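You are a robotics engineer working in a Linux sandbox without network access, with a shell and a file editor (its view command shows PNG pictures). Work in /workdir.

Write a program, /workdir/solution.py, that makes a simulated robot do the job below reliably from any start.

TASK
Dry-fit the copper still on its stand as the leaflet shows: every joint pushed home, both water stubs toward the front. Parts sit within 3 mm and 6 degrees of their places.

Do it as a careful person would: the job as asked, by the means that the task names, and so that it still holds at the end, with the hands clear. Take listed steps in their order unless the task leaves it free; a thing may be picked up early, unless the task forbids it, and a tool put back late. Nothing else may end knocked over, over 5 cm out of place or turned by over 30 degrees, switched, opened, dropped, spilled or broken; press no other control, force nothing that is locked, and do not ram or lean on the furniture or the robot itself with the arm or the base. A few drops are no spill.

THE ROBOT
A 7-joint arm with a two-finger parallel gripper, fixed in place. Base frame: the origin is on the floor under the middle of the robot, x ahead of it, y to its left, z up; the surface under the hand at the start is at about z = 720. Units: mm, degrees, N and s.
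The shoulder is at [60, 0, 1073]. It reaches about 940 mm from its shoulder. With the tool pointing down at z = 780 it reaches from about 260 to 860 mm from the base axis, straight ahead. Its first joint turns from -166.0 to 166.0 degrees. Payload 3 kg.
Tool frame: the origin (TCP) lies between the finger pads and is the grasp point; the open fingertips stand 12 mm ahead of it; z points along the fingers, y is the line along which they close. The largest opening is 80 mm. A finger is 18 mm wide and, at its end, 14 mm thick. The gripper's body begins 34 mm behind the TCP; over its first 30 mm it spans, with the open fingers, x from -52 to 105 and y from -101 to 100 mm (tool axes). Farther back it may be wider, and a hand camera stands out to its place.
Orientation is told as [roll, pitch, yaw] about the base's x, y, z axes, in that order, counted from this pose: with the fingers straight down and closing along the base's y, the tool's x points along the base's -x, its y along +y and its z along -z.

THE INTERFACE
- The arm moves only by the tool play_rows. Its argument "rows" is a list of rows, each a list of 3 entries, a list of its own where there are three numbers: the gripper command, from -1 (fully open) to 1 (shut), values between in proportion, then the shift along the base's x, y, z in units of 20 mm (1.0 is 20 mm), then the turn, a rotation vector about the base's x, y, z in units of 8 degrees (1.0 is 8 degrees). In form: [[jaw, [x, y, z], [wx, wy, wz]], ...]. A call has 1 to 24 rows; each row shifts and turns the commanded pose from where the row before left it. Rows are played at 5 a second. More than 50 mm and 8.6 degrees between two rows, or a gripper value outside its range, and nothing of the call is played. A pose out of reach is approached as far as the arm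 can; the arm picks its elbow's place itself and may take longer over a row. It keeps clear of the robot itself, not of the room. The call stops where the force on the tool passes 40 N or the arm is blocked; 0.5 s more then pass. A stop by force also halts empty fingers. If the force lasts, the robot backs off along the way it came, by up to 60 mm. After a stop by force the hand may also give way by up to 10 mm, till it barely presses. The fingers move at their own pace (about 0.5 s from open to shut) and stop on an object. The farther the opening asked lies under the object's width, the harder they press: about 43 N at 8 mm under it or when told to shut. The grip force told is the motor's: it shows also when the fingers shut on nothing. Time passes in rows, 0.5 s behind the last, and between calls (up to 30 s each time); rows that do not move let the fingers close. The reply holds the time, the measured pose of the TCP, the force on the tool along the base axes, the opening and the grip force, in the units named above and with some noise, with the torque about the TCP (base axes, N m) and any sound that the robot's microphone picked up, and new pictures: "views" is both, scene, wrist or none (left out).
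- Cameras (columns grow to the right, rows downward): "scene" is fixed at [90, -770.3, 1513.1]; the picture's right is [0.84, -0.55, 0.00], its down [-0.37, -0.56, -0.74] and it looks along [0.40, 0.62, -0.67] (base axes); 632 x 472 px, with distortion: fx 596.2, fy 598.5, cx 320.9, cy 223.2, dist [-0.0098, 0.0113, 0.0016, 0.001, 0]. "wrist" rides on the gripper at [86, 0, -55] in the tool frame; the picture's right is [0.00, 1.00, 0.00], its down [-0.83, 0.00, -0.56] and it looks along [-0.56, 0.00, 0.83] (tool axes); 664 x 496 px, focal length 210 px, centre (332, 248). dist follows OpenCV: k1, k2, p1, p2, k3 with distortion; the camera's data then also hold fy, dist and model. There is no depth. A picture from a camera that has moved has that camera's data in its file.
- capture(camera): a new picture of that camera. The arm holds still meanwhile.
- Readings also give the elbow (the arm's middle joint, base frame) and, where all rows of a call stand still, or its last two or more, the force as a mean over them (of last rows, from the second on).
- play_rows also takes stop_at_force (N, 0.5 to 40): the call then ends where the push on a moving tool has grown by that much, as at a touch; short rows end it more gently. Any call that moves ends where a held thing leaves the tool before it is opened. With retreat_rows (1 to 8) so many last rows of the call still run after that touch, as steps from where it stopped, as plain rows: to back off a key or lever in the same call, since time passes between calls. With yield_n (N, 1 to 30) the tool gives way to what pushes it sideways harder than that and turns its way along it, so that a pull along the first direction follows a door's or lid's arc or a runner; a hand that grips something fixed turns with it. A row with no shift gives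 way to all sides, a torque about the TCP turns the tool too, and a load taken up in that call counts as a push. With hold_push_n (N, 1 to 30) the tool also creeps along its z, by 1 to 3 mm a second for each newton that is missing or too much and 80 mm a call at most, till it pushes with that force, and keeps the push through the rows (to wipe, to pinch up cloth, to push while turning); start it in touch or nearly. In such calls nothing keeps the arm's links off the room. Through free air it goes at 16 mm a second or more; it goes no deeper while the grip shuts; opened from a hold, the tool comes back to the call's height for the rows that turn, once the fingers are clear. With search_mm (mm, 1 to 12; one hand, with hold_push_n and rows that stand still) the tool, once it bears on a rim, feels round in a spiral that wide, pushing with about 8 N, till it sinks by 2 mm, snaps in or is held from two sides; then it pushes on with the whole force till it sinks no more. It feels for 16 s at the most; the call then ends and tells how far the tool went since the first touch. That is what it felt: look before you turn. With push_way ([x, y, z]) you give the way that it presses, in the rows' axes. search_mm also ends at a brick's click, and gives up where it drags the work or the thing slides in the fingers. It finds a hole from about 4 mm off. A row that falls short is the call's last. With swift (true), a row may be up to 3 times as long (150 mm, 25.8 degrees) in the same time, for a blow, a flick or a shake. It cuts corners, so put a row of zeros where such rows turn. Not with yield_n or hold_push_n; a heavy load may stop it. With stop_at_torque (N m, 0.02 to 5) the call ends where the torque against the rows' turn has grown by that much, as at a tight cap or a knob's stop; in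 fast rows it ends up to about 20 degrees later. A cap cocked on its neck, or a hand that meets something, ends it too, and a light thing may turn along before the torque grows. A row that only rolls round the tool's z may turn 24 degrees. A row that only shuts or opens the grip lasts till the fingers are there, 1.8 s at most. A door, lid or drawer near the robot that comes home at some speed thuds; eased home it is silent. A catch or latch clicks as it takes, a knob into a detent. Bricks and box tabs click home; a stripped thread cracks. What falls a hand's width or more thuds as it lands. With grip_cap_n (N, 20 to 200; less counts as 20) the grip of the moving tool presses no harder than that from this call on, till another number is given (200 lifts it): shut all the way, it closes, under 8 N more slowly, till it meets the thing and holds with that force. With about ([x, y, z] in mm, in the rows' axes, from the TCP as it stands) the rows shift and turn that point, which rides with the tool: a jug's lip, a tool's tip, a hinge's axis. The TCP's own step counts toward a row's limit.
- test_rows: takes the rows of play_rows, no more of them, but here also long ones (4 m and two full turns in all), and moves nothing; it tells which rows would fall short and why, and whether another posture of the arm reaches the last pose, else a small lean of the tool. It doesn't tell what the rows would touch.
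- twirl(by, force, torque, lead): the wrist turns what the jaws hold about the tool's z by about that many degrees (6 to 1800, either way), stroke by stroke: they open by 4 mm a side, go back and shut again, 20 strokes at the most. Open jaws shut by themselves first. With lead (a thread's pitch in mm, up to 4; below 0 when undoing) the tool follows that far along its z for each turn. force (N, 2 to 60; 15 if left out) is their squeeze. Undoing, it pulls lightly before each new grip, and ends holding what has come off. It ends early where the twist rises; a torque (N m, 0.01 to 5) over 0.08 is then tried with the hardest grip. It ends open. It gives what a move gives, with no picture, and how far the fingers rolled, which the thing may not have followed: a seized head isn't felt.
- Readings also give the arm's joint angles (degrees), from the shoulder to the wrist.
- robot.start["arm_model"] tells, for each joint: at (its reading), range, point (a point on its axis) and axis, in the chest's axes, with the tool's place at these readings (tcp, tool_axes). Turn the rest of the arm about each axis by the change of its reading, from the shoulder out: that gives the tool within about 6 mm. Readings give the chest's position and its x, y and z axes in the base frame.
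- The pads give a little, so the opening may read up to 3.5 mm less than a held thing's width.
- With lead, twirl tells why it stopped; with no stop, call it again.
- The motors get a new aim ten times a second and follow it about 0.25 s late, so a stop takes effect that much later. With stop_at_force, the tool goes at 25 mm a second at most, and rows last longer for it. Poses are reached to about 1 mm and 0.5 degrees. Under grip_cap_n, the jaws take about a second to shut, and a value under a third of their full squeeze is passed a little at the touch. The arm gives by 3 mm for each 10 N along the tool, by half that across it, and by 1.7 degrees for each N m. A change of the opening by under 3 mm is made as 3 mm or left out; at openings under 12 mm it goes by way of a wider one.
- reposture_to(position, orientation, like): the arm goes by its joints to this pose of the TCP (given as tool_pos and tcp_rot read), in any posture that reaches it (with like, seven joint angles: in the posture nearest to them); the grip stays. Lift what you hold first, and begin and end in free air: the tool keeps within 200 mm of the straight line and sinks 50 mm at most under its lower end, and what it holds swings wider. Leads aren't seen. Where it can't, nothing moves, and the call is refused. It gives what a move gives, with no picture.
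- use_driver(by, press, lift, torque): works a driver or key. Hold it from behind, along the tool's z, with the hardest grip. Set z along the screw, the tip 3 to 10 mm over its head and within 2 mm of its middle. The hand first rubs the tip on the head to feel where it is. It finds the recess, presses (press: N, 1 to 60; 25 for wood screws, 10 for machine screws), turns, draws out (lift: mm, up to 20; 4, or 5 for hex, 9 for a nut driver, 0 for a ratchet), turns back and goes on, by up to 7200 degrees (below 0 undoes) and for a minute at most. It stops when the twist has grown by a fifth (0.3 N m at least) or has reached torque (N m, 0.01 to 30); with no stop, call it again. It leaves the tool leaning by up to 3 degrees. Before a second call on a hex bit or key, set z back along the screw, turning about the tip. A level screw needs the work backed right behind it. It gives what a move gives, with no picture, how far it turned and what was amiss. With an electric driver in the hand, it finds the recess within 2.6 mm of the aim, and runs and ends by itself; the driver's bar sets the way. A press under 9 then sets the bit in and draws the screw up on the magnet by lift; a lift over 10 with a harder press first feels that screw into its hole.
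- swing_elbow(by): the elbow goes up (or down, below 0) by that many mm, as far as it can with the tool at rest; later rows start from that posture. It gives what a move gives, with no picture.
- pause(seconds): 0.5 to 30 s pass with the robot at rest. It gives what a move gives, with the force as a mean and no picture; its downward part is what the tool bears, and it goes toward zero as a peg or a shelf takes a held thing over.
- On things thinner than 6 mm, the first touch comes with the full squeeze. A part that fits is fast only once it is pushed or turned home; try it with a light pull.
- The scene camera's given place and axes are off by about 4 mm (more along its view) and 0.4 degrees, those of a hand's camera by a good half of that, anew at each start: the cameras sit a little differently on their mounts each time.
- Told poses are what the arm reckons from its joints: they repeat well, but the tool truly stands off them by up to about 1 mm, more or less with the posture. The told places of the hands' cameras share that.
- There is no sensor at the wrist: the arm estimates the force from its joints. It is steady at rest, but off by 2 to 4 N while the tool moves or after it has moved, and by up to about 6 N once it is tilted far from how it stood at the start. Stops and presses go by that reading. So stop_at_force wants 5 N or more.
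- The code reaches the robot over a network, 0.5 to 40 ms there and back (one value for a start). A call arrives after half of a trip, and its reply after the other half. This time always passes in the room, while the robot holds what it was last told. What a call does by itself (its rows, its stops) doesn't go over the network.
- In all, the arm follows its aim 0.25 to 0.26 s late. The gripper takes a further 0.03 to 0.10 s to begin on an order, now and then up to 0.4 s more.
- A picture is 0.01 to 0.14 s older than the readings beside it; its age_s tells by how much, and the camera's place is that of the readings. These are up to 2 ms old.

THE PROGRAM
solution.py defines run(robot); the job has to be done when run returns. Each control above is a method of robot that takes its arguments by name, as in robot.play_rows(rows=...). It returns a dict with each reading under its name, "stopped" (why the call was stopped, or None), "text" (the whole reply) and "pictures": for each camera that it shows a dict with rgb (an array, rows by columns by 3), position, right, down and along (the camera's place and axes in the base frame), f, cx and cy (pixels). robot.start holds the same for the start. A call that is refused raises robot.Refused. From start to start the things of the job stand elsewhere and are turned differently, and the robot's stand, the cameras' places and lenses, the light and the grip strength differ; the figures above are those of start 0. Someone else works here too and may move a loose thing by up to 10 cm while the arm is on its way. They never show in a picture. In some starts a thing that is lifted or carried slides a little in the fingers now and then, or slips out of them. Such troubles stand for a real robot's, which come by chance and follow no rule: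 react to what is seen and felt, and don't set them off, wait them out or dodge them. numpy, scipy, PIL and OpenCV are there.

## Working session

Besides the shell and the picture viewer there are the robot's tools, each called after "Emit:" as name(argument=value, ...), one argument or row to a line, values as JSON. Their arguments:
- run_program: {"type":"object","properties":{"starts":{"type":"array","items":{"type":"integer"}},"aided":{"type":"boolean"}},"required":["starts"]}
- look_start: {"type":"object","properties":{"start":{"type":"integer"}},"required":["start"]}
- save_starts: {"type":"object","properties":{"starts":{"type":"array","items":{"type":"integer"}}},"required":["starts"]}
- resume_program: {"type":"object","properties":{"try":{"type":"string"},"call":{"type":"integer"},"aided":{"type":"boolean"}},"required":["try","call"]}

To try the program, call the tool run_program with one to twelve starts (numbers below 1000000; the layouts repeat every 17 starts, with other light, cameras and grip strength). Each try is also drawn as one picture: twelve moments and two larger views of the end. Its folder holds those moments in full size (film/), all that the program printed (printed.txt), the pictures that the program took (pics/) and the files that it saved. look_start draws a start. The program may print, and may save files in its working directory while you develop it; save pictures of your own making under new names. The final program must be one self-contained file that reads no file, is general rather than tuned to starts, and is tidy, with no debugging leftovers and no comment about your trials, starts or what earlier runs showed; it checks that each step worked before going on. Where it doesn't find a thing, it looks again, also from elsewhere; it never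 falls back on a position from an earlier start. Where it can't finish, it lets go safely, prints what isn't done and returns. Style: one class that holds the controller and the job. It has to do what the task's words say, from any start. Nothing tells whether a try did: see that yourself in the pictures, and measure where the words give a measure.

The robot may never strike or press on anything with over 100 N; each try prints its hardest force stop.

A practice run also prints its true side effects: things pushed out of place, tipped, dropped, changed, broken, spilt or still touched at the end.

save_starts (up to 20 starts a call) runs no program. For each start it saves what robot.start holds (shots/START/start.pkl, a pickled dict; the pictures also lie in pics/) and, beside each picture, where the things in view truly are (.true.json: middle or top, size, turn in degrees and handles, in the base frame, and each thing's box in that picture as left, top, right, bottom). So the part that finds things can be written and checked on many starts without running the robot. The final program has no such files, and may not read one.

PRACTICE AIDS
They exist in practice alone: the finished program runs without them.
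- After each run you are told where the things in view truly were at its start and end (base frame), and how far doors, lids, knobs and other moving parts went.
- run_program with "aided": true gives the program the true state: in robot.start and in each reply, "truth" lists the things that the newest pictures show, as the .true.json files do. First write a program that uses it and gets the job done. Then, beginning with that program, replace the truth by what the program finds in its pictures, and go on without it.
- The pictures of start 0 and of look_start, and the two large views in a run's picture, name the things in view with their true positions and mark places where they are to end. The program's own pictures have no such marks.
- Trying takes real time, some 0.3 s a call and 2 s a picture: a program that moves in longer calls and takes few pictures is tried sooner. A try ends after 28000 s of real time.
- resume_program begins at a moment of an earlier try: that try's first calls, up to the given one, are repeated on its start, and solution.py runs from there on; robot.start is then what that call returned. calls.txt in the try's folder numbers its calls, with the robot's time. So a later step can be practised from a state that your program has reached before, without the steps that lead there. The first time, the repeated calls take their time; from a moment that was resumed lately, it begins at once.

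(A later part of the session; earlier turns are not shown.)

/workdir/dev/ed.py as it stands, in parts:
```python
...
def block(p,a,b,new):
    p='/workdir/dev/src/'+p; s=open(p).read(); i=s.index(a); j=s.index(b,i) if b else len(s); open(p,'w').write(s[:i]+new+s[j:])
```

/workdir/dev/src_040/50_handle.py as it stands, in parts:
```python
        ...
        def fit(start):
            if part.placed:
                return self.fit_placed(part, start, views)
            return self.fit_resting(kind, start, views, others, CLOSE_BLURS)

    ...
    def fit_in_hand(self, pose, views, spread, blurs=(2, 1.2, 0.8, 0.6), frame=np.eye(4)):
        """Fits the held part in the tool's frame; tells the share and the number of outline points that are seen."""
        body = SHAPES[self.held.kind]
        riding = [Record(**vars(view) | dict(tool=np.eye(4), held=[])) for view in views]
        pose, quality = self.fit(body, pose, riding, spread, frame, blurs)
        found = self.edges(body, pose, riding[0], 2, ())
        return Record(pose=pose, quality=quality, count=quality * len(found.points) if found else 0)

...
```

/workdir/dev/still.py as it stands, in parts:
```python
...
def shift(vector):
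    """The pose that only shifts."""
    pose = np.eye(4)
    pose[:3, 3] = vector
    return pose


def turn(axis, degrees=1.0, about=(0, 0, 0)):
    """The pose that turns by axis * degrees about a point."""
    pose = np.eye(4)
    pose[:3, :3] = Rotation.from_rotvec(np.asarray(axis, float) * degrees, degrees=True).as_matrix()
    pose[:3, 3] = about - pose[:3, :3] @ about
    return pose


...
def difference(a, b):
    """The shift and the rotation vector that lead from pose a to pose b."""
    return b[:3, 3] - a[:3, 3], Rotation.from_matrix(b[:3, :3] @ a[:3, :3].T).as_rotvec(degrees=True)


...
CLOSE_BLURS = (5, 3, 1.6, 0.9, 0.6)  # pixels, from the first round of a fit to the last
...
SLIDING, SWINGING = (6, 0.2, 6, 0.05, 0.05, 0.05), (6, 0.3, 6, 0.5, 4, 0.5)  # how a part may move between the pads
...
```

View /tmp/a.png

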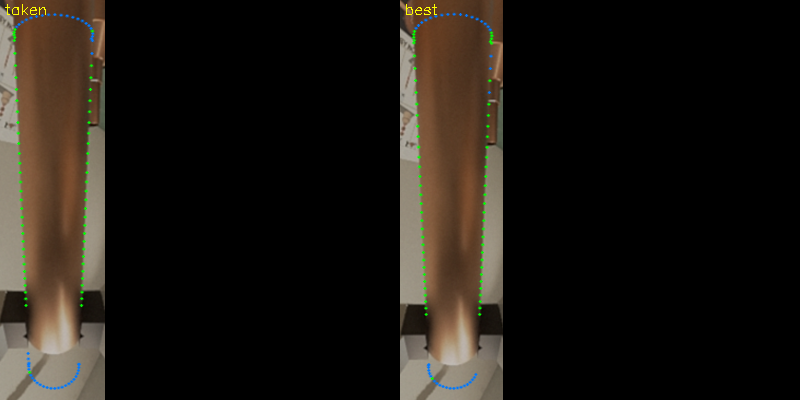

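```bash
cd /workdir; grep -n "STAND\b\|FITTINGS" dev/src/*.py dev/*.py | cut -c1-170; echo; grep -n "self\.kit" dev/src/50_handle.py dev/src/60_job.py | cut -c1-190; cat dev/ev_slide.py; cat dev/tail.py; cat dev/mk.py; sed -n 40,80p dev/util.py
```

```text
dev/src/00_head.py:210:STAND = shape(*SOCKET.lathes, boxes=[PLATE, BOARD])
dev/src/00_head.py:220:FITTINGS = np.vstack([SOCKET.points, PINS.points, *PEGS, CHOCKS])
dev/src/10_arm.py:97:        clouds += [] if self.kit is None else [apply(self.kit, FITTINGS)]
dev/src/10_arm.py:107:        slabs = self.box_distance(local.reshape(-1, 3), STAND.boxes).reshape(local.shape[:-1])
dev/src/30_kit.py:74:        self.kit, quality = self.fit(STAND, self.kit, views, (30, 30, 10, 0.02, 0.02, 5), blurs=(8, *CLOSE_BLURS),
dev/src/35_parts.py:8:        for low, high in STAND.boxes[::-1]:
dev/src/60_job.py:55:        kit, quality = self.fit(STAND, self.kit, views, (10, 10, 0.1, 0.02, 0.02, 2), None, CLOSE_BLURS,
dev/final_029.py:209:STAND = shape(*SOCKET.lathes, boxes=[PLATE, BOARD])
dev/final_029.py:219:FITTINGS = np.vstack([SOCKET.points, PINS.points, *PEGS, CHOCKS])
dev/final_029.py:398:        clouds += [] if self.kit is None else [apply(self.kit, FITTINGS)]
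dev/final_029.py:408:        slabs = self.box_distance(local.reshape(-1, 3), STAND.boxes).reshape(local.shape[:-1])
dev/final_029.py:966:        self.kit, quality = self.fit(STAND, self.kit, views, (30, 30, 10, 0.02, 0.02, 5), blurs=(8, *CLOSE_BLURS),
dev/final_029.py:976:        for low, high in STAND.boxes[::-1]:
dev/final_029.py:1831:        kit, quality = self.fit(STAND, self.kit, views, (10, 10, 0.1, 0.02, 0.02, 2), None, CLOSE_BLURS,
dev/final_040.py:210:STAND = shape(*SOCKET.lathes, boxes=[PLATE, BOARD])
dev/final_040.py:220:FITTINGS = np.vstack([SOCKET.points, PINS.points, *PEGS, CHOCKS])
dev/final_040.py:399:        clouds += [] if self.kit is None else [apply(self.kit, FITTINGS)]
dev/final_040.py:409:        slabs = self.box_distance(local.reshape(-1, 3), STAND.boxes).reshape(local.shape[:-1])
dev/final_040.py:983:        self.kit, quality = self.fit(STAND, self.kit, views, (30, 30, 10, 0.02, 0.02, 5), blurs=(8, *CLOSE_BLURS),
dev/final_040.py:993:        for low, high in STAND.boxes[::-1]:
dev/final_040.py:1867:        kit, quality = self.fit(STAND, self.kit, views, (10, 10, 0.1, 0.02, 0.02, 2), None, CLOSE_BLURS,
dev/still.py:210:STAND = shape(*SOCKET.lathes, boxes=[PLATE, BOARD])
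dev/still.py:220:FITTINGS = np.vstack([SOCKET.points, PINS.points, *PEGS, CHOCKS])
dev/still.py:399:        clouds += [] if self.kit is None else [apply(self.kit, FITTINGS)]
dev/still.py:409:        slabs = self.box_distance(local.reshape(-1, 3), STAND.boxes).reshape(local.shape[:-1])
dev/still.py:988:        self.kit, quality = self.fit(STAND, self.kit, views, (30, 30, 10, 0.02, 0.02, 5), blurs=(8, *CLOSE_BLURS),
dev/still.py:998:        for low, high in STAND.boxes[::-1]:
dev/still.py:1891:        kit, quality = self.fit(STAND, self.kit, views, (10, 10, 0.1, 0.02, 0.02, 2), None, CLOSE_BLURS,

dev/src/50_handle.py:17:            frame = shift(apply(self.kit, SOCKET_AT + 40.3 * Z))
dev/src/50_handle.py:18:            standing = frame @ turn(Z, bearing(self.kit[:3, 0]))
dev/src/50_handle.py:66:            boiler.pose = boiler.pose @ turn(Z, bearing(self.kit[:3, 1]) - bearing(boiler.pose[:3, 0]) + 60)
dev/src/50_handle.py:229:        hanging = inv(self.kit) @ self.tool @ part.in_hand
dev/src/50_handle.py:305:        drift = (apply(self.kit, BOILER_AT) - seat.pose[:3, 3]) * (1, 1, 0)
dev/src/50_handle.py:336:        front = -self.kit[:3, 1]
dev/src/50_handle.py:338:        middle = np.r_[apply(self.kit, SOCKET_AT)[:2], axis[2]]
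dev/src/60_job.py:9:        guess, views = self.kit[:3, 3], self.overview()
dev/src/60_job.py:27:        top, back = apply(self.kit, SOCKET_AT + 75 * Z), bearing(self.kit[:3, 1])
dev/src/60_job.py:30:        kit, quality = self.fit(SOCKET, self.kit, views + close, (5, 5, 5, 0.02, 0.02, 0.02),
dev/src/60_job.py:31:                                self.kit @ shift(SOCKET_AT), (8, *CLOSE_BLURS), self.scenery()[1:], calibrate=True)
dev/src/60_job.py:32:        self.say("calibrated", quality, *difference(self.kit, kit), *difference(CAMERA_MOUNT, self.mount), apply(kit, SOCKET_AT))  #D
dev/src/60_job.py:35:        self.clutter = apply(kit @ inv(self.kit), self.clutter)
dev/src/60_job.py:41:            part.pose = kit @ inv(self.kit) @ part.pose
dev/src/60_job.py:42:        self.kit = kit
dev/src/60_job.py:49:        back = bearing(self.kit[:3, 1]) + 15 * (sum(self.tries.values()) % 3 - 1)
dev/src/60_job.py:55:        kit, quality = self.fit(STAND, self.kit, views, (10, 10, 0.1, 0.02, 0.02, 2), None, CLOSE_BLURS,
dev/src/60_job.py:57:        self.say("kit again", quality, *difference(self.kit, kit))  #D
dev/src/60_job.py:58:        if quality > SEEN and norm(kit[:2, 3] - self.kit[:2, 3]) > 3:
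dev/src/60_job.py:74:                views = views + self.look_round(np.r_[self.surface(part).mean(0)[:2], self.kit[2, 3]], 250, 25)
dev/src/60_job.py:88:        base = bases[0].pose if bases else self.kit
dev/src/60_job.py:90:            base = aligning(Z, base[:3, 2], base[:3, 3]) @ shift(base[:3, 3] - self.kit[:3, 3]) @ self.kit
dev/src/60_job.py:94:            heading = turn(Z, bearing(apply(self.kit, SOCKET_AT) - riser))
dev/src/60_job.py:139:        for rest in [*self.rests(seat), (inv(self.kit) @ part.pose)]:
dev/src/60_job.py:174:        askew = abs(wrap(bearing(part.pose[:3, 2 if index in WATER_STUBS else 0]) - bearing(-self.kit[:3, 1])))
dev/src/60_job.py:208:        back = bearing(self.kit[:3, 1])
dev/src/60_job.py:209:        views = [self.look_from(self.viewpoints(apply(self.kit, (95, -25, height)), 160, back + way, 55))
dev/src/60_job.py:230:                    part.pose = shift((self.kit[2, 3] - self.surface(part)[:, 2].min()) * Z) @ part.pose
dev/src/60_job.py:290:                self.look_from(self.viewpoints(apply(self.kit, (300, -90, 0)), 450, bearing(self.kit[:3, 1]), 12))
import sys; sys.path.insert(0,'/workdir/dev')
from util import *
import collections
res=collections.defaultdict(list); rng=np.random.default_rng(0)
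for run in sys.argv[1:]:
    b,at,S=shots(run); log=[]
    b.say=lambda *w,**k: log.append(w)
    held=[pickle.loads(s['state'])['held'] for s in S]
    for i in range(1,len(S)-2):
        if not(held[i] and not held[i-1] and held[i+1] and held[i+2]): continue
        v0=at(i); P0=b.held.in_hand.copy(); k=b.held.kind
        b.held.look=Record(pose=P0,quality=.55); log.clear(); b.follow_slide([v0],2)
        if len(log)>1: print(run,i,k,'at grip',log)
        P0=b.held.in_hand.copy(); look=b.fit_in_hand(P0,[v0],(0.5,0.3,0.5,0.5,0.5,0.5))
        V=[at(i+1),at(i+2)]; down=-b.tool[2,:3]*(1,0,1); down/=norm(down)+1e-9
        pts=SHAPES[k].points; foot=np.array([(0,0,pts[:,2].max() if (b.tool@P0)[2,2]<-.5 else 0)]) if k!='swan neck' else SWAN_ENDS
        a=rng.uniform(0,6.3); r=np.array([np.cos(a),0,np.sin(a)])
        for name,sl in (('0',np.eye(4)),('g2',shift(2*down)),('g4',shift(4*down)),('g8',shift(8*down)),('r3',shift(3*r)),('t5',turn(Y,5*np.sign(r[0])))):
            b.held.in_hand=inv(sl)@P0; b.held.look=Record(pose=inv(sl)@look.pose,quality=look.quality); log.clear()
            b.follow_slide(V)
            if name=='0' and len(log)>1: print(run,i,k,'FALSE',log)
            b.held.in_hand=b.fit_in_hand(b.held.in_hand,V,(0.2,0.2,0.01,0.02,0.02,0.02),frame=SIGHT_LINE).pose
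            e=apply(inv(P0)@b.held.in_hand,foot)-foot
            res[k,name].append((norm(e[:,:2],axis=1).max(),abs(e[:,2]).max(),log[0][3]/log[0][2]))
for k in SHAPES:
    print(k,*[f"{n}: {np.median(x[:,0]):.1f}/{x[:,0].max():.1f} z{x[:,1].max():.1f} q{x[:,2].min() if n=='0' else x[:,2].max():.2f}|" for n in ('0','g2','g4','g8','r3','t5') for x in [np.array(res[k,n])] if len(x)])


RESUME = None
UPTO = None
INJECT = None
#STATE


def run(robot):
    import pickle, time, base64, traceback
    np.set_printoptions(precision=2, suppress=True, linewidth=220)
    names = {'riveted copper boiler':'boiler','vapour cone':'cone','still collar':'collar','still cap':'cap','column tube':'column','column reducer':'reducer','copper stub':'stub','long condenser pipe':'pipe','water jacket':'jacket','jacket tee':'tee','swan neck':'swan neck'}
    logf = open("log.txt", "w")
    t0 = time.time()
    rng = np.random.default_rng(int(robot.start['pictures']['wrist']['rgb'].sum()) if robot.start.get('pictures') and 'wrist' in robot.start['pictures'] else 0)

    class Spy:
        calls, trace, countdown, dropped = 0, [], None, set()
        truth = robot.start.get("truth") or []
        start, Refused = robot.start, robot.Refused
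        def __getattr__(self, name):
            def call(**kw):
                drop = False
                if Spy.countdown is not None and (name == "reposture_to" or name == "play_rows" and "stop_at_force" not in kw and sum(norm(row[1]) for row in kw["rows"]) > 0.8):
                    drop, Spy.countdown = Spy.countdown == 0, (Spy.countdown - 1 if Spy.countdown else None)
                if drop:
                    rows = kw.get("rows") or [[1, [0, 0, 0], [0, 0, 0]]] * 3
                    k = int(rng.integers(min(2, len(rows) - 1), min(len(rows), 15)))
                    jaw = max(-1, 1 - (b.reading["width"] + 24) / 40)
                    rows = rows[:k] + [[jaw, row[1], row[2]] for row in rows[k:k + 2]] + [[jaw, [0, 0, 0], [0, 0, 0]]] * 2 + [[1, [0, 0, 0], [0, 0, 0]]] * 4
                    r = dict(robot.play_rows(rows=rows)); r["stopped"] = "injected drop at %s" % np.round(apply(inv(b.kit), r["tool_pos"]))
                else:
                    r = getattr(robot, name)(**kw)
                Spy.calls += 1
                Spy.trace.append((Spy.calls, name, {k: v for k, v in kw.items() if k != "rows"}, {k: r.get(k) for k in ("t", "joint angles", "tool_pos", "tcp_rot", "contact_force", "width", "stopped")}))
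                if r.get("truth") and r.get("pictures"): Spy.truth = r["truth"]
                if r.get("stopped") and "as much as was asked" not in r["stopped"]: print("   STOP", Spy.calls, r["stopped"], file=logf)
                extra = [l for l in r["text"].split("\n") if "sound" in l or "heard" in l or "click" in l or "thud" in l]
                if extra: print("   SOUND", Spy.calls, extra, file=logf)
                return r
            return call

    class Dev(StillBuilder):
        shots = []
        def say(self, *words, part=None):
            text = " ".join(f"{w:.2f}" if isinstance(w, float) else str(np.round(w, 2)) if isinstance(w, (np.ndarray, tuple)) else str(w) for w in words)
            if part and Spy.truth:
                pts = apply(part[1], SHAPES[part[0]].points); local = SHAPES[part[0]].points
                c = apply(part[1], (local.min(0) + local.max(0)) / 2)
                same = [t for t in Spy.truth if names.get(t["name"]) == part[0]]
                if same:
                    t = min(same, key=lambda t: norm(c - t["centre"]))
                    text += f" | est-true {c - t['centre']} yaw {t['yaw']}/{bearing(part[1][:3,0]):.0f} tilt {t.get('tilt')}/{angle(part[1][:3,2], Z):.1f}"
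            print(f"[{Spy.calls} {self.reading['t']:.0f}s {time.time()-t0:.0f}r v{len(self.shots)}]", text, "F", np.round(self.reading["contact_force"], 0), file=logf, flush=True)
        def pick(self, part, plan):
            self.picking = True
            try: super().pick(part, plan)
            finally: self.picking = False
        def grip(self, part, plan):
            Spy.countdown = None
            super().grip(part, plan)
            index = self.next_step()
            if INJECT and getattr(self, "picking", False) and index not in Spy.dropped and rng.random() < INJECT.get(index, INJECT.get("all", 0)):
                Spy.dropped.add(index)
                Spy.countdown = 0 if rng.random() < INJECT.get("first", 0.45) else int(rng.integers(1, 5))
        def let_go(self):
            Spy.countdown = None
            super().let_go()
        def view(self, picture, reading):
            self.last_picture = picture
            return super().view(picture, reading)
        def snap(self):
            view = super().snap()
            pic = dict(self.last_picture); pic["rgb"] = cv2.imencode(".png", np.uint8(np.round(pic["rgb"])))[1]
            self.shots.append(dict(pic=pic, reading={k: v for k, v in self.reading.items() if k != "pictures"}, truth=Spy.truth or None, state=self.state(), call=Spy.calls))
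            return view
        def state(self):
            return pickle.dumps({k: getattr(self, k) for k in ("kit", "mount", "parts", "fitted", "done", "tries", "held", "tones", "aim", "opening", "upset")} | {"clutter": np.float16(self.clutter)})
        def checkpoint(self):
            n = len(self.done) - 1
            pickle.dump((Spy.calls, self.state()), open(f"state{n}.pkl", "wb"))
            self.say("=== checkpoint", n)
            if UPTO is not None and n >= UPTO: raise KeyboardInterrupt

    if RESUME and "wrist" not in (robot.start.get("pictures") or {}):
        Spy.start = dict(robot.start, pictures=robot.capture(camera="wrist")["pictures"]); Spy.calls += 1
    if RESUME:
        Spy.start = dict(RESUME["start"], **{k: v for k, v in Spy.start.items()})
    b = Dev(Spy()); b.say("grain", float(b.lens.grain))
    if RESUME:
        Spy.calls += RESUME["calls"]
        vars(b).update(pickle.loads(base64.b64decode(RESUME["state"]))); b.clutter = np.float64(b.clutter)
    try:
        if "experiment" in globals(): experiment(b)
        else: b.build()
    except KeyboardInterrupt:
        pass
    except Exception:
        traceback.print_exc(file=logf); print(traceback.format_exc()[-300:])
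    finally:
        pickle.dump(dict(shots=Dev.shots, trace=Spy.trace, start={k: Spy.start[k] for k in ("arm_model", "chest position")}), open("shots.pkl", "wb"))
        for t in (Spy.truth or []): print("TRUTH", t["name"], t["centre"], t["yaw"], t["tilt"], t["foot_top_z"], file=logf)
        print("fitted", len(b.fitted), "t", b.reading["t"], "real", round(time.time() - t0), "pics", len(Dev.shots))
        logf.close()
# mk.py [upto=N] [from=RUNDIR:STEP] [exp=file] : builds solution.py with the dev tail
import sys,pickle,base64,subprocess,glob
a=dict(x.split('=') for x in sys.argv[1:])
subprocess.run('cd /workdir; cat dev/src/*.py > dev/still.py',shell=True)
t=open('/workdir/dev/tail.py').read()
if 'upto' in a: t=t.replace('UPTO = None','UPTO = '+a['upto'])
if 'inject' in a: t=t.replace('INJECT = None','INJECT = '+a['inject'])
if 'from' in a:
    d,k=a['from'].split(':'); d=glob.glob(f'/workdir/runs/{d}*')[0]
    calls,state=pickle.load(open(f'{d}/state{k}.pkl','rb'))
    st=pickle.load(open(f'{d}/shots.pkl','rb'))['start']
    t=t.replace('#STATE','RESUME = '+repr(dict(calls=calls,state=base64.b64encode(state),start=st)))
    print('resume',d.split('/')[-1],'call',calls)
open('/workdir/solution.py','w').write(open('/workdir/dev/still.py').read()+t+(open(a['exp']).read() if 'exp' in a else ''))
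subprocess.run('python3 -m py_compile /workdir/solution.py',shell=True)
    for t in things(s)+[t for p,r,T in d['views'] for t in T]:
        if not any(o['name']==t['name'] and norm(np.subtract(o['centre'],t['centre']))<8 for o in out): out.append(t)
    return out
def shots(run):
    d=pickle.load(open(glob.glob(f'/workdir/runs/{run}*')[0]+'/shots.pkl','rb'))
    for s in d['shots']: s['pic']['rgb']=cv2.imdecode(s['pic']['rgb'],1)
    s=d['shots'][0]; st=dict(s['reading'],pictures=dict(wrist=s['pic']),**d['start'])
    b=StillBuilder(Record(start=st,Refused=RuntimeError))
    def at(i,state=None):
        s=d['shots'][i]; vars(b).update(pickle.loads(s['state'])); b.clutter=np.float64(b.clutter); b.reading=s['reading']
        return b.view(s['pic'],s['reading'])
    return b,at,d['shots']
def err(kind,pose,truth):
    local=SHAPES[kind].points;c=apply(pose,(local.min(0)+local.max(0))/2)
    same=[t for t in truth if KIND.get(t['name'])==kind]
    return c-min(same,key=lambda t:norm(c-t['centre']))['centre'] if same else np.full(3,np.nan)
```

```bash
cd /workdir; python3 dev/mk.py; cp dev/still.py /tmp/still_old.py; cat > /tmp/ed3.py <<'EOF'
import sys; sys.path.insert(0,'/workdir/dev')
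from ed import *
block('50_handle.py','''        fits = []
        for spread, slides in ((SLIDING''','''        slide, points = best.pose''','''        fits, best = [], kept
        for spread, falls, swings in ((SLIDING, (0, 5, 11, -5), [0]), (SWINGING, [0], (0, -9, 9)),
                                      (SWINGING, (9, 16, 23), [None])):
            for fall, swing, blurs in product(falls, swings, (CLOSE_BLURS[2:], (8, *CLOSE_BLURS))):
                spin = difference(look.pose, best.pose)[1] if swing is None else swing * Y
                fits.append(self.fit_in_hand(turn(spin) @ shift(fall * down) @ look.pose, views, spread, blurs))
            best = max(fits, key=lambda fit: fit.count * fit.quality * (1 - norm(difference(look.pose, fit.pose)) / 80))
            if best.quality > 0.88 * look.quality:
                break
''')
EOF
python3 /tmp/ed3.py; python3 dev/mk.py; sed -i '/^res=\[\]/,$d' /tmp/p2.py; echo "print(part.look.quality,part.look.count); sheet(ims,1)" >> /tmp/p2.py; python3 /tmp/p2.py
sed -e "s/('t5',turn(Y,5\*np.sign(r\[0\])))):/('t5',turn(Y,5*np.sign(r[0]))),('g16',shift(16*down)),('c',turn(Y,9*np.sign(r[0]))@shift(13*down))):/" -e "s/'r3','t5')/'r3','t5','g16','c')/" dev/ev_slide.py > dev/ev_slide2.py
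mkdir -p /tmp/old; cp /tmp/still_old.py /tmp/old/still.py; sed -e "s#^from util import \*#import importlib.util as iu; sp=iu.spec_from_file_location('still','/tmp/old/still.py'); m=iu.module_from_spec(sp); sp.loader.exec_module(m); sys.modules['still']=m\nfrom util import *#" dev/ev_slide2.py > /tmp/ev_old.py
R="028_start176 028_start177 028_start178 028_start179 028_start180 028_start181"
export OMP_NUM_THREADS=1 OPENBLAS_NUM_THREADS=1; (time python3 dev/ev_slide2.py $R > /tmp/new.txt 2>&1) 2>&1 | grep real & python3 /tmp/ev_old.py $R > /tmp/old.txt 2>&1; wait; echo OLD; cut -c1-260 /tmp/old.txt; echo NEW; cut -c1-260 /tmp/new.txt
```

```text
0.7284822495455151 (array([1.9 , 0.52, 0.29]), array([-0.29,  0.25, -0.2 ]))
look 0.7137348671497035 80.6520399879165 [88.4   0.45 41.66]
   say held jacket 0.7137348671497035 0.17686557580821632
   say SLID 0.8332616213977821 [16.72  0.03  6.26] [-0.02  9.43  0.05]
0.8332616213977821 75.82680754719817
real	3m14.146s
OLD
028_start179 90 stub FALSE [('held', 'stub', np.float64(0.6820986702210105), np.float64(0.47016987644218566)), ('SLID', np.float64(0.622844752475245), array([ 3.23,  0.02, -1.69]), array([-0.  ,  0.75,  0.02]))]
028_start180 53 cap FALSE [('held', 'cap', np.float64(0.743015046845926), np.float64(0.4987846954792667)), ('SLID', np.float64(0.6552953081596474), array([-0.34,  0.06,  2.02]), array([-0.01,  0.01,  0.  ]))]
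boiler 0: 0.8/0.9 z0.7 q1.01| g2: 0.9/1.2 z0.8 q0.81| g4: 0.8/0.9 z0.8 q0.65| g8: 0.8/0.9 z0.8 q0.66| r3: 0.8/2.7 z1.2 q0.76| t5: 1.0/1.3 z0.8 q0.38| g16: 0.8/0.9 z0.8 q0.70| c: 1.4/11.3 z14.1 q0.45|
cone 0: 0.2/0.5 z0.8 q0.89| g2: 0.7/1.0 z2.2 q0.94| g4: 0.2/0.4 z0.9 q0.48| g8: 0.2/0.4 z0.9 q0.39| r3: 0.2/2.8 z1.2 q0.92| t5: 0.2/0.5 z0.9 q0.51| g16: 0.2/0.4 z0.9 q0.33| c: 9.3/9.5 z14.3 q0.23|
collar 0: 0.2/0.3 z0.4 q0.78| g2: 0.3/0.7 z1.0 q0.96| g4: 0.3/0.6 z0.4 q0.38| g8: 0.3/0.6 z0.4 q0.31| r3: 0.4/2.7 z1.3 q0.59| t5: 0.3/0.4 z0.4 q0.63| g16: 0.4/0.6 z0.4 q0.29| c: 1.6/3.1 z13.6 q0.19|
cap 0: 0.1/0.4 z1.9 q0.67| g2: 0.5/0.8 z1.9 q0.93| g4: 0.4/0.5 z1.9 q0.26| g8: 0.4/0.4 z1.9 q0.26| r3: 0.4/0.5 z1.9 q0.60| t5: 0.4/0.7 z1.9 q0.55| g16: 0.4/0.4 z1.9 q0.23| c: 4.4/4.5 z13.9 q0.21|
column 0: 0.1/0.2 z0.2 q0.96| g2: 0.8/0.9 z2.1 q1.08| g4: 0.1/0.8 z0.9 q0.59| g8: 0.1/0.7 z0.9 q0.48| r3: 0.4/2.8 z2.0 q0.84| t5: 0.2/0.5 z0.8 q0.60| g16: 0.1/0.8 z0.9 q0.59| c: 9.9/10.5 z15.0 q0.25|
reducer 0: 0.1/0.3 z0.3 q1.01| g2: 0.2/0.8 z0.7 q0.80| g4: 0.2/0.3 z0.3 q0.46| g8: 0.2/0.3 z0.3 q0.39| r3: 1.3/2.7 z2.0 q0.74| t5: 0.2/0.3 z0.4 q0.63| g16: 0.2/0.3 z0.3 q0.30| c: 2.4/3.8 z7.0 q0.20|
stub 0: 0.2/1.6 z3.2 q0.69| g2: 0.9/1.6 z3.2 q0.56| g4: 0.9/1.7 z3.3 q0.42| g8: 0.9/1.5 z2.8 q0.45| r3: 0.9/1.7 z3.3 q0.89| t5: 1.0/3.0 z3.3 q0.82| g16: 5.0/16.0 z14.9 q0.22| c: 4.8/9.3 z11.2 q0.40|
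pipe 0: 0.1/0.2 z0.3 q0.76| g2: 0.4/0.6 z0.5 q0.78| g4: 0.4/0.6 z0.5 q0.75| g8: 0.5/0.6 z0.3 q0.72| r3: 0.4/0.6 z0.5 q0.75| t5: 4.0/6.7 z0.6 q0.64| g16: 0.1/0.4 z16.0 q0.91| c: 9.7/29.1 z12.4 q0.42|
jacket 0: 0.1/0.3 z0.1 q1.04| g2: 0.2/0.6 z1.3 q0.90| g4: 0.2/0.5 z0.5 q0.80| g8: 0.2/0.5 z0.5 q0.78| r3: 0.3/1.8 z2.5 q0.78| t5: 0.3/0.8 z1.0 q0.52| g16: 0.2/0.5 z16.2 q0.80| c: 0.6/1.2 z13.5 q0.36|
tee 0: 0.3/0.7 z0.3 q0.81| g2: 0.6/1.4 z2.0 q1.00| g4: 0.3/1.4 z4.0 q0.81| g8: 0.3/1.4 z0.7 q0.75| r3: 0.3/1.4 z3.0 q0.88| t5: 4.4/8.1 z24.9 q0.87| g16: 0.3/1.5 z0.7 q0.59| c: 8.9/10.0 z14.4 q0.52|
swan neck 0: 0.2/0.3 z0.2 q0.98| g2: 0.3/0.3 z1.9 q1.04| g4: 0.2/0.3 z1.1 q0.71| g8: 0.2/0.3 z1.1 q0.53| r3: 0.3/3.1 z0.6 q0.96| t5: 0.4/3.0 z11.9 q0.61| g16: 0.3/1.5 z1.2 q0.37| c: 1.5/5.1 z8.6 q0.48|
NEW
028_start179 90 stub FALSE [('held', 'stub', np.float64(0.6820986702210105), np.float64(0.47016987644218566)), ('SLID', np.float64(0.622844752475245), array([ 3.23,  0.02, -1.69]), array([-0.  ,  0.75,  0.02]))]
028_start180 53 cap FALSE [('held', 'cap', np.float64(0.743015046845926), np.float64(0.4987846954792667)), ('SLID', np.float64(0.6552953081596474), array([-0.34,  0.06,  2.02]), array([-0.01,  0.01,  0.  ]))]
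boiler 0: 0.8/0.9 z0.7 q1.01| g2: 0.9/1.2 z0.8 q0.81| g4: 0.8/0.9 z0.8 q0.65| g8: 0.8/0.9 z0.8 q0.66| r3: 0.8/2.7 z1.2 q0.76| t5: 1.0/1.3 z0.8 q0.38| g16: 0.8/0.9 z0.8 q0.70| c: 1.0/1.3 z0.8 q0.45|
cone 0: 0.2/0.5 z0.8 q0.89| g2: 0.7/1.0 z2.2 q0.94| g4: 0.2/0.4 z0.9 q0.48| g8: 0.2/0.4 z0.9 q0.39| r3: 0.2/2.8 z1.2 q0.92| t5: 0.2/0.5 z0.9 q0.51| g16: 0.2/0.4 z0.9 q0.33| c: 0.2/0.5 z0.9 q0.23|
collar 0: 0.2/0.3 z0.4 q0.78| g2: 0.3/0.7 z1.0 q0.96| g4: 0.3/0.6 z0.4 q0.38| g8: 0.3/0.6 z0.4 q0.31| r3: 0.4/2.7 z1.3 q0.59| t5: 0.3/0.4 z0.4 q0.63| g16: 0.3/0.6 z0.4 q0.29| c: 0.3/0.4 z0.4 q0.19|
cap 0: 0.1/0.4 z1.9 q0.67| g2: 0.5/0.8 z1.9 q0.93| g4: 0.4/0.5 z1.9 q0.26| g8: 0.4/0.5 z1.9 q0.26| r3: 0.4/0.5 z1.9 q0.60| t5: 0.4/0.7 z1.9 q0.55| g16: 0.4/0.5 z1.9 q0.23| c: 0.4/4.0 z13.3 q0.21|
column 0: 0.1/0.2 z0.2 q0.96| g2: 0.8/0.9 z2.1 q1.08| g4: 0.1/0.8 z0.9 q0.59| g8: 0.1/0.7 z0.9 q0.48| r3: 0.4/2.8 z2.0 q0.84| t5: 0.2/0.5 z0.8 q0.60| g16: 0.1/0.8 z0.9 q0.59| c: 0.2/0.5 z0.8 q0.25|
reducer 0: 0.1/0.3 z0.3 q1.01| g2: 0.2/0.8 z0.7 q0.80| g4: 0.2/0.3 z0.3 q0.46| g8: 0.2/0.3 z0.3 q0.39| r3: 1.3/2.7 z2.0 q0.74| t5: 0.2/0.3 z0.4 q0.63| g16: 0.2/0.3 z0.3 q0.30| c: 0.2/0.3 z0.5 q0.20|
stub 0: 0.2/1.6 z3.2 q0.69| g2: 0.9/1.6 z3.2 q0.56| g4: 0.9/1.7 z3.3 q0.42| g8: 0.9/1.7 z3.3 q0.45| r3: 0.9/1.7 z3.3 q0.89| t5: 1.0/3.0 z3.3 q0.82| g16: 1.1/5.9 z12.6 q0.22| c: 0.9/9.1 z11.2 q0.40|
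pipe 0: 0.1/0.2 z0.3 q0.76| g2: 0.4/0.6 z0.5 q0.78| g4: 0.4/0.6 z0.5 q0.75| g8: 0.4/0.6 z0.5 q0.72| r3: 0.4/0.6 z0.5 q0.75| t5: 0.6/4.5 z0.7 q0.64| g16: 0.1/0.2 z16.0 q0.91| c: 2.0/6.6 z0.6 q0.42|
jacket 0: 0.1/0.3 z0.1 q1.04| g2: 0.2/0.6 z1.3 q0.90| g4: 0.2/0.5 z0.5 q0.80| g8: 0.2/0.5 z0.5 q0.78| r3: 0.3/1.8 z2.5 q0.78| t5: 0.3/0.9 z1.0 q0.52| g16: 0.2/0.5 z16.2 q0.80| c: 0.3/0.9 z1.0 q0.36|
tee 0: 0.3/0.7 z0.3 q0.81| g2: 0.6/1.3 z2.0 q1.00| g4: 0.3/1.3 z4.0 q0.81| g8: 0.3/1.3 z0.7 q0.75| r3: 0.3/1.3 z3.0 q0.88| t5: 4.4/8.1 z24.9 q0.87| g16: 0.3/1.4 z0.7 q0.59| c: 5.1/10.0 z2.4 q0.52|
swan neck 0: 0.2/0.3 z0.2 q0.98| g2: 0.3/0.3 z1.9 q1.04| g4: 0.2/0.3 z1.1 q0.71| g8: 0.2/0.3 z1.1 q0.53| r3: 0.3/3.1 z0.6 q0.96| t5: 0.4/3.0 z11.9 q0.61| g16: 0.3/1.5 z1.2 q0.37| c: 1.1/5.1 z3.1 q0.48|
```

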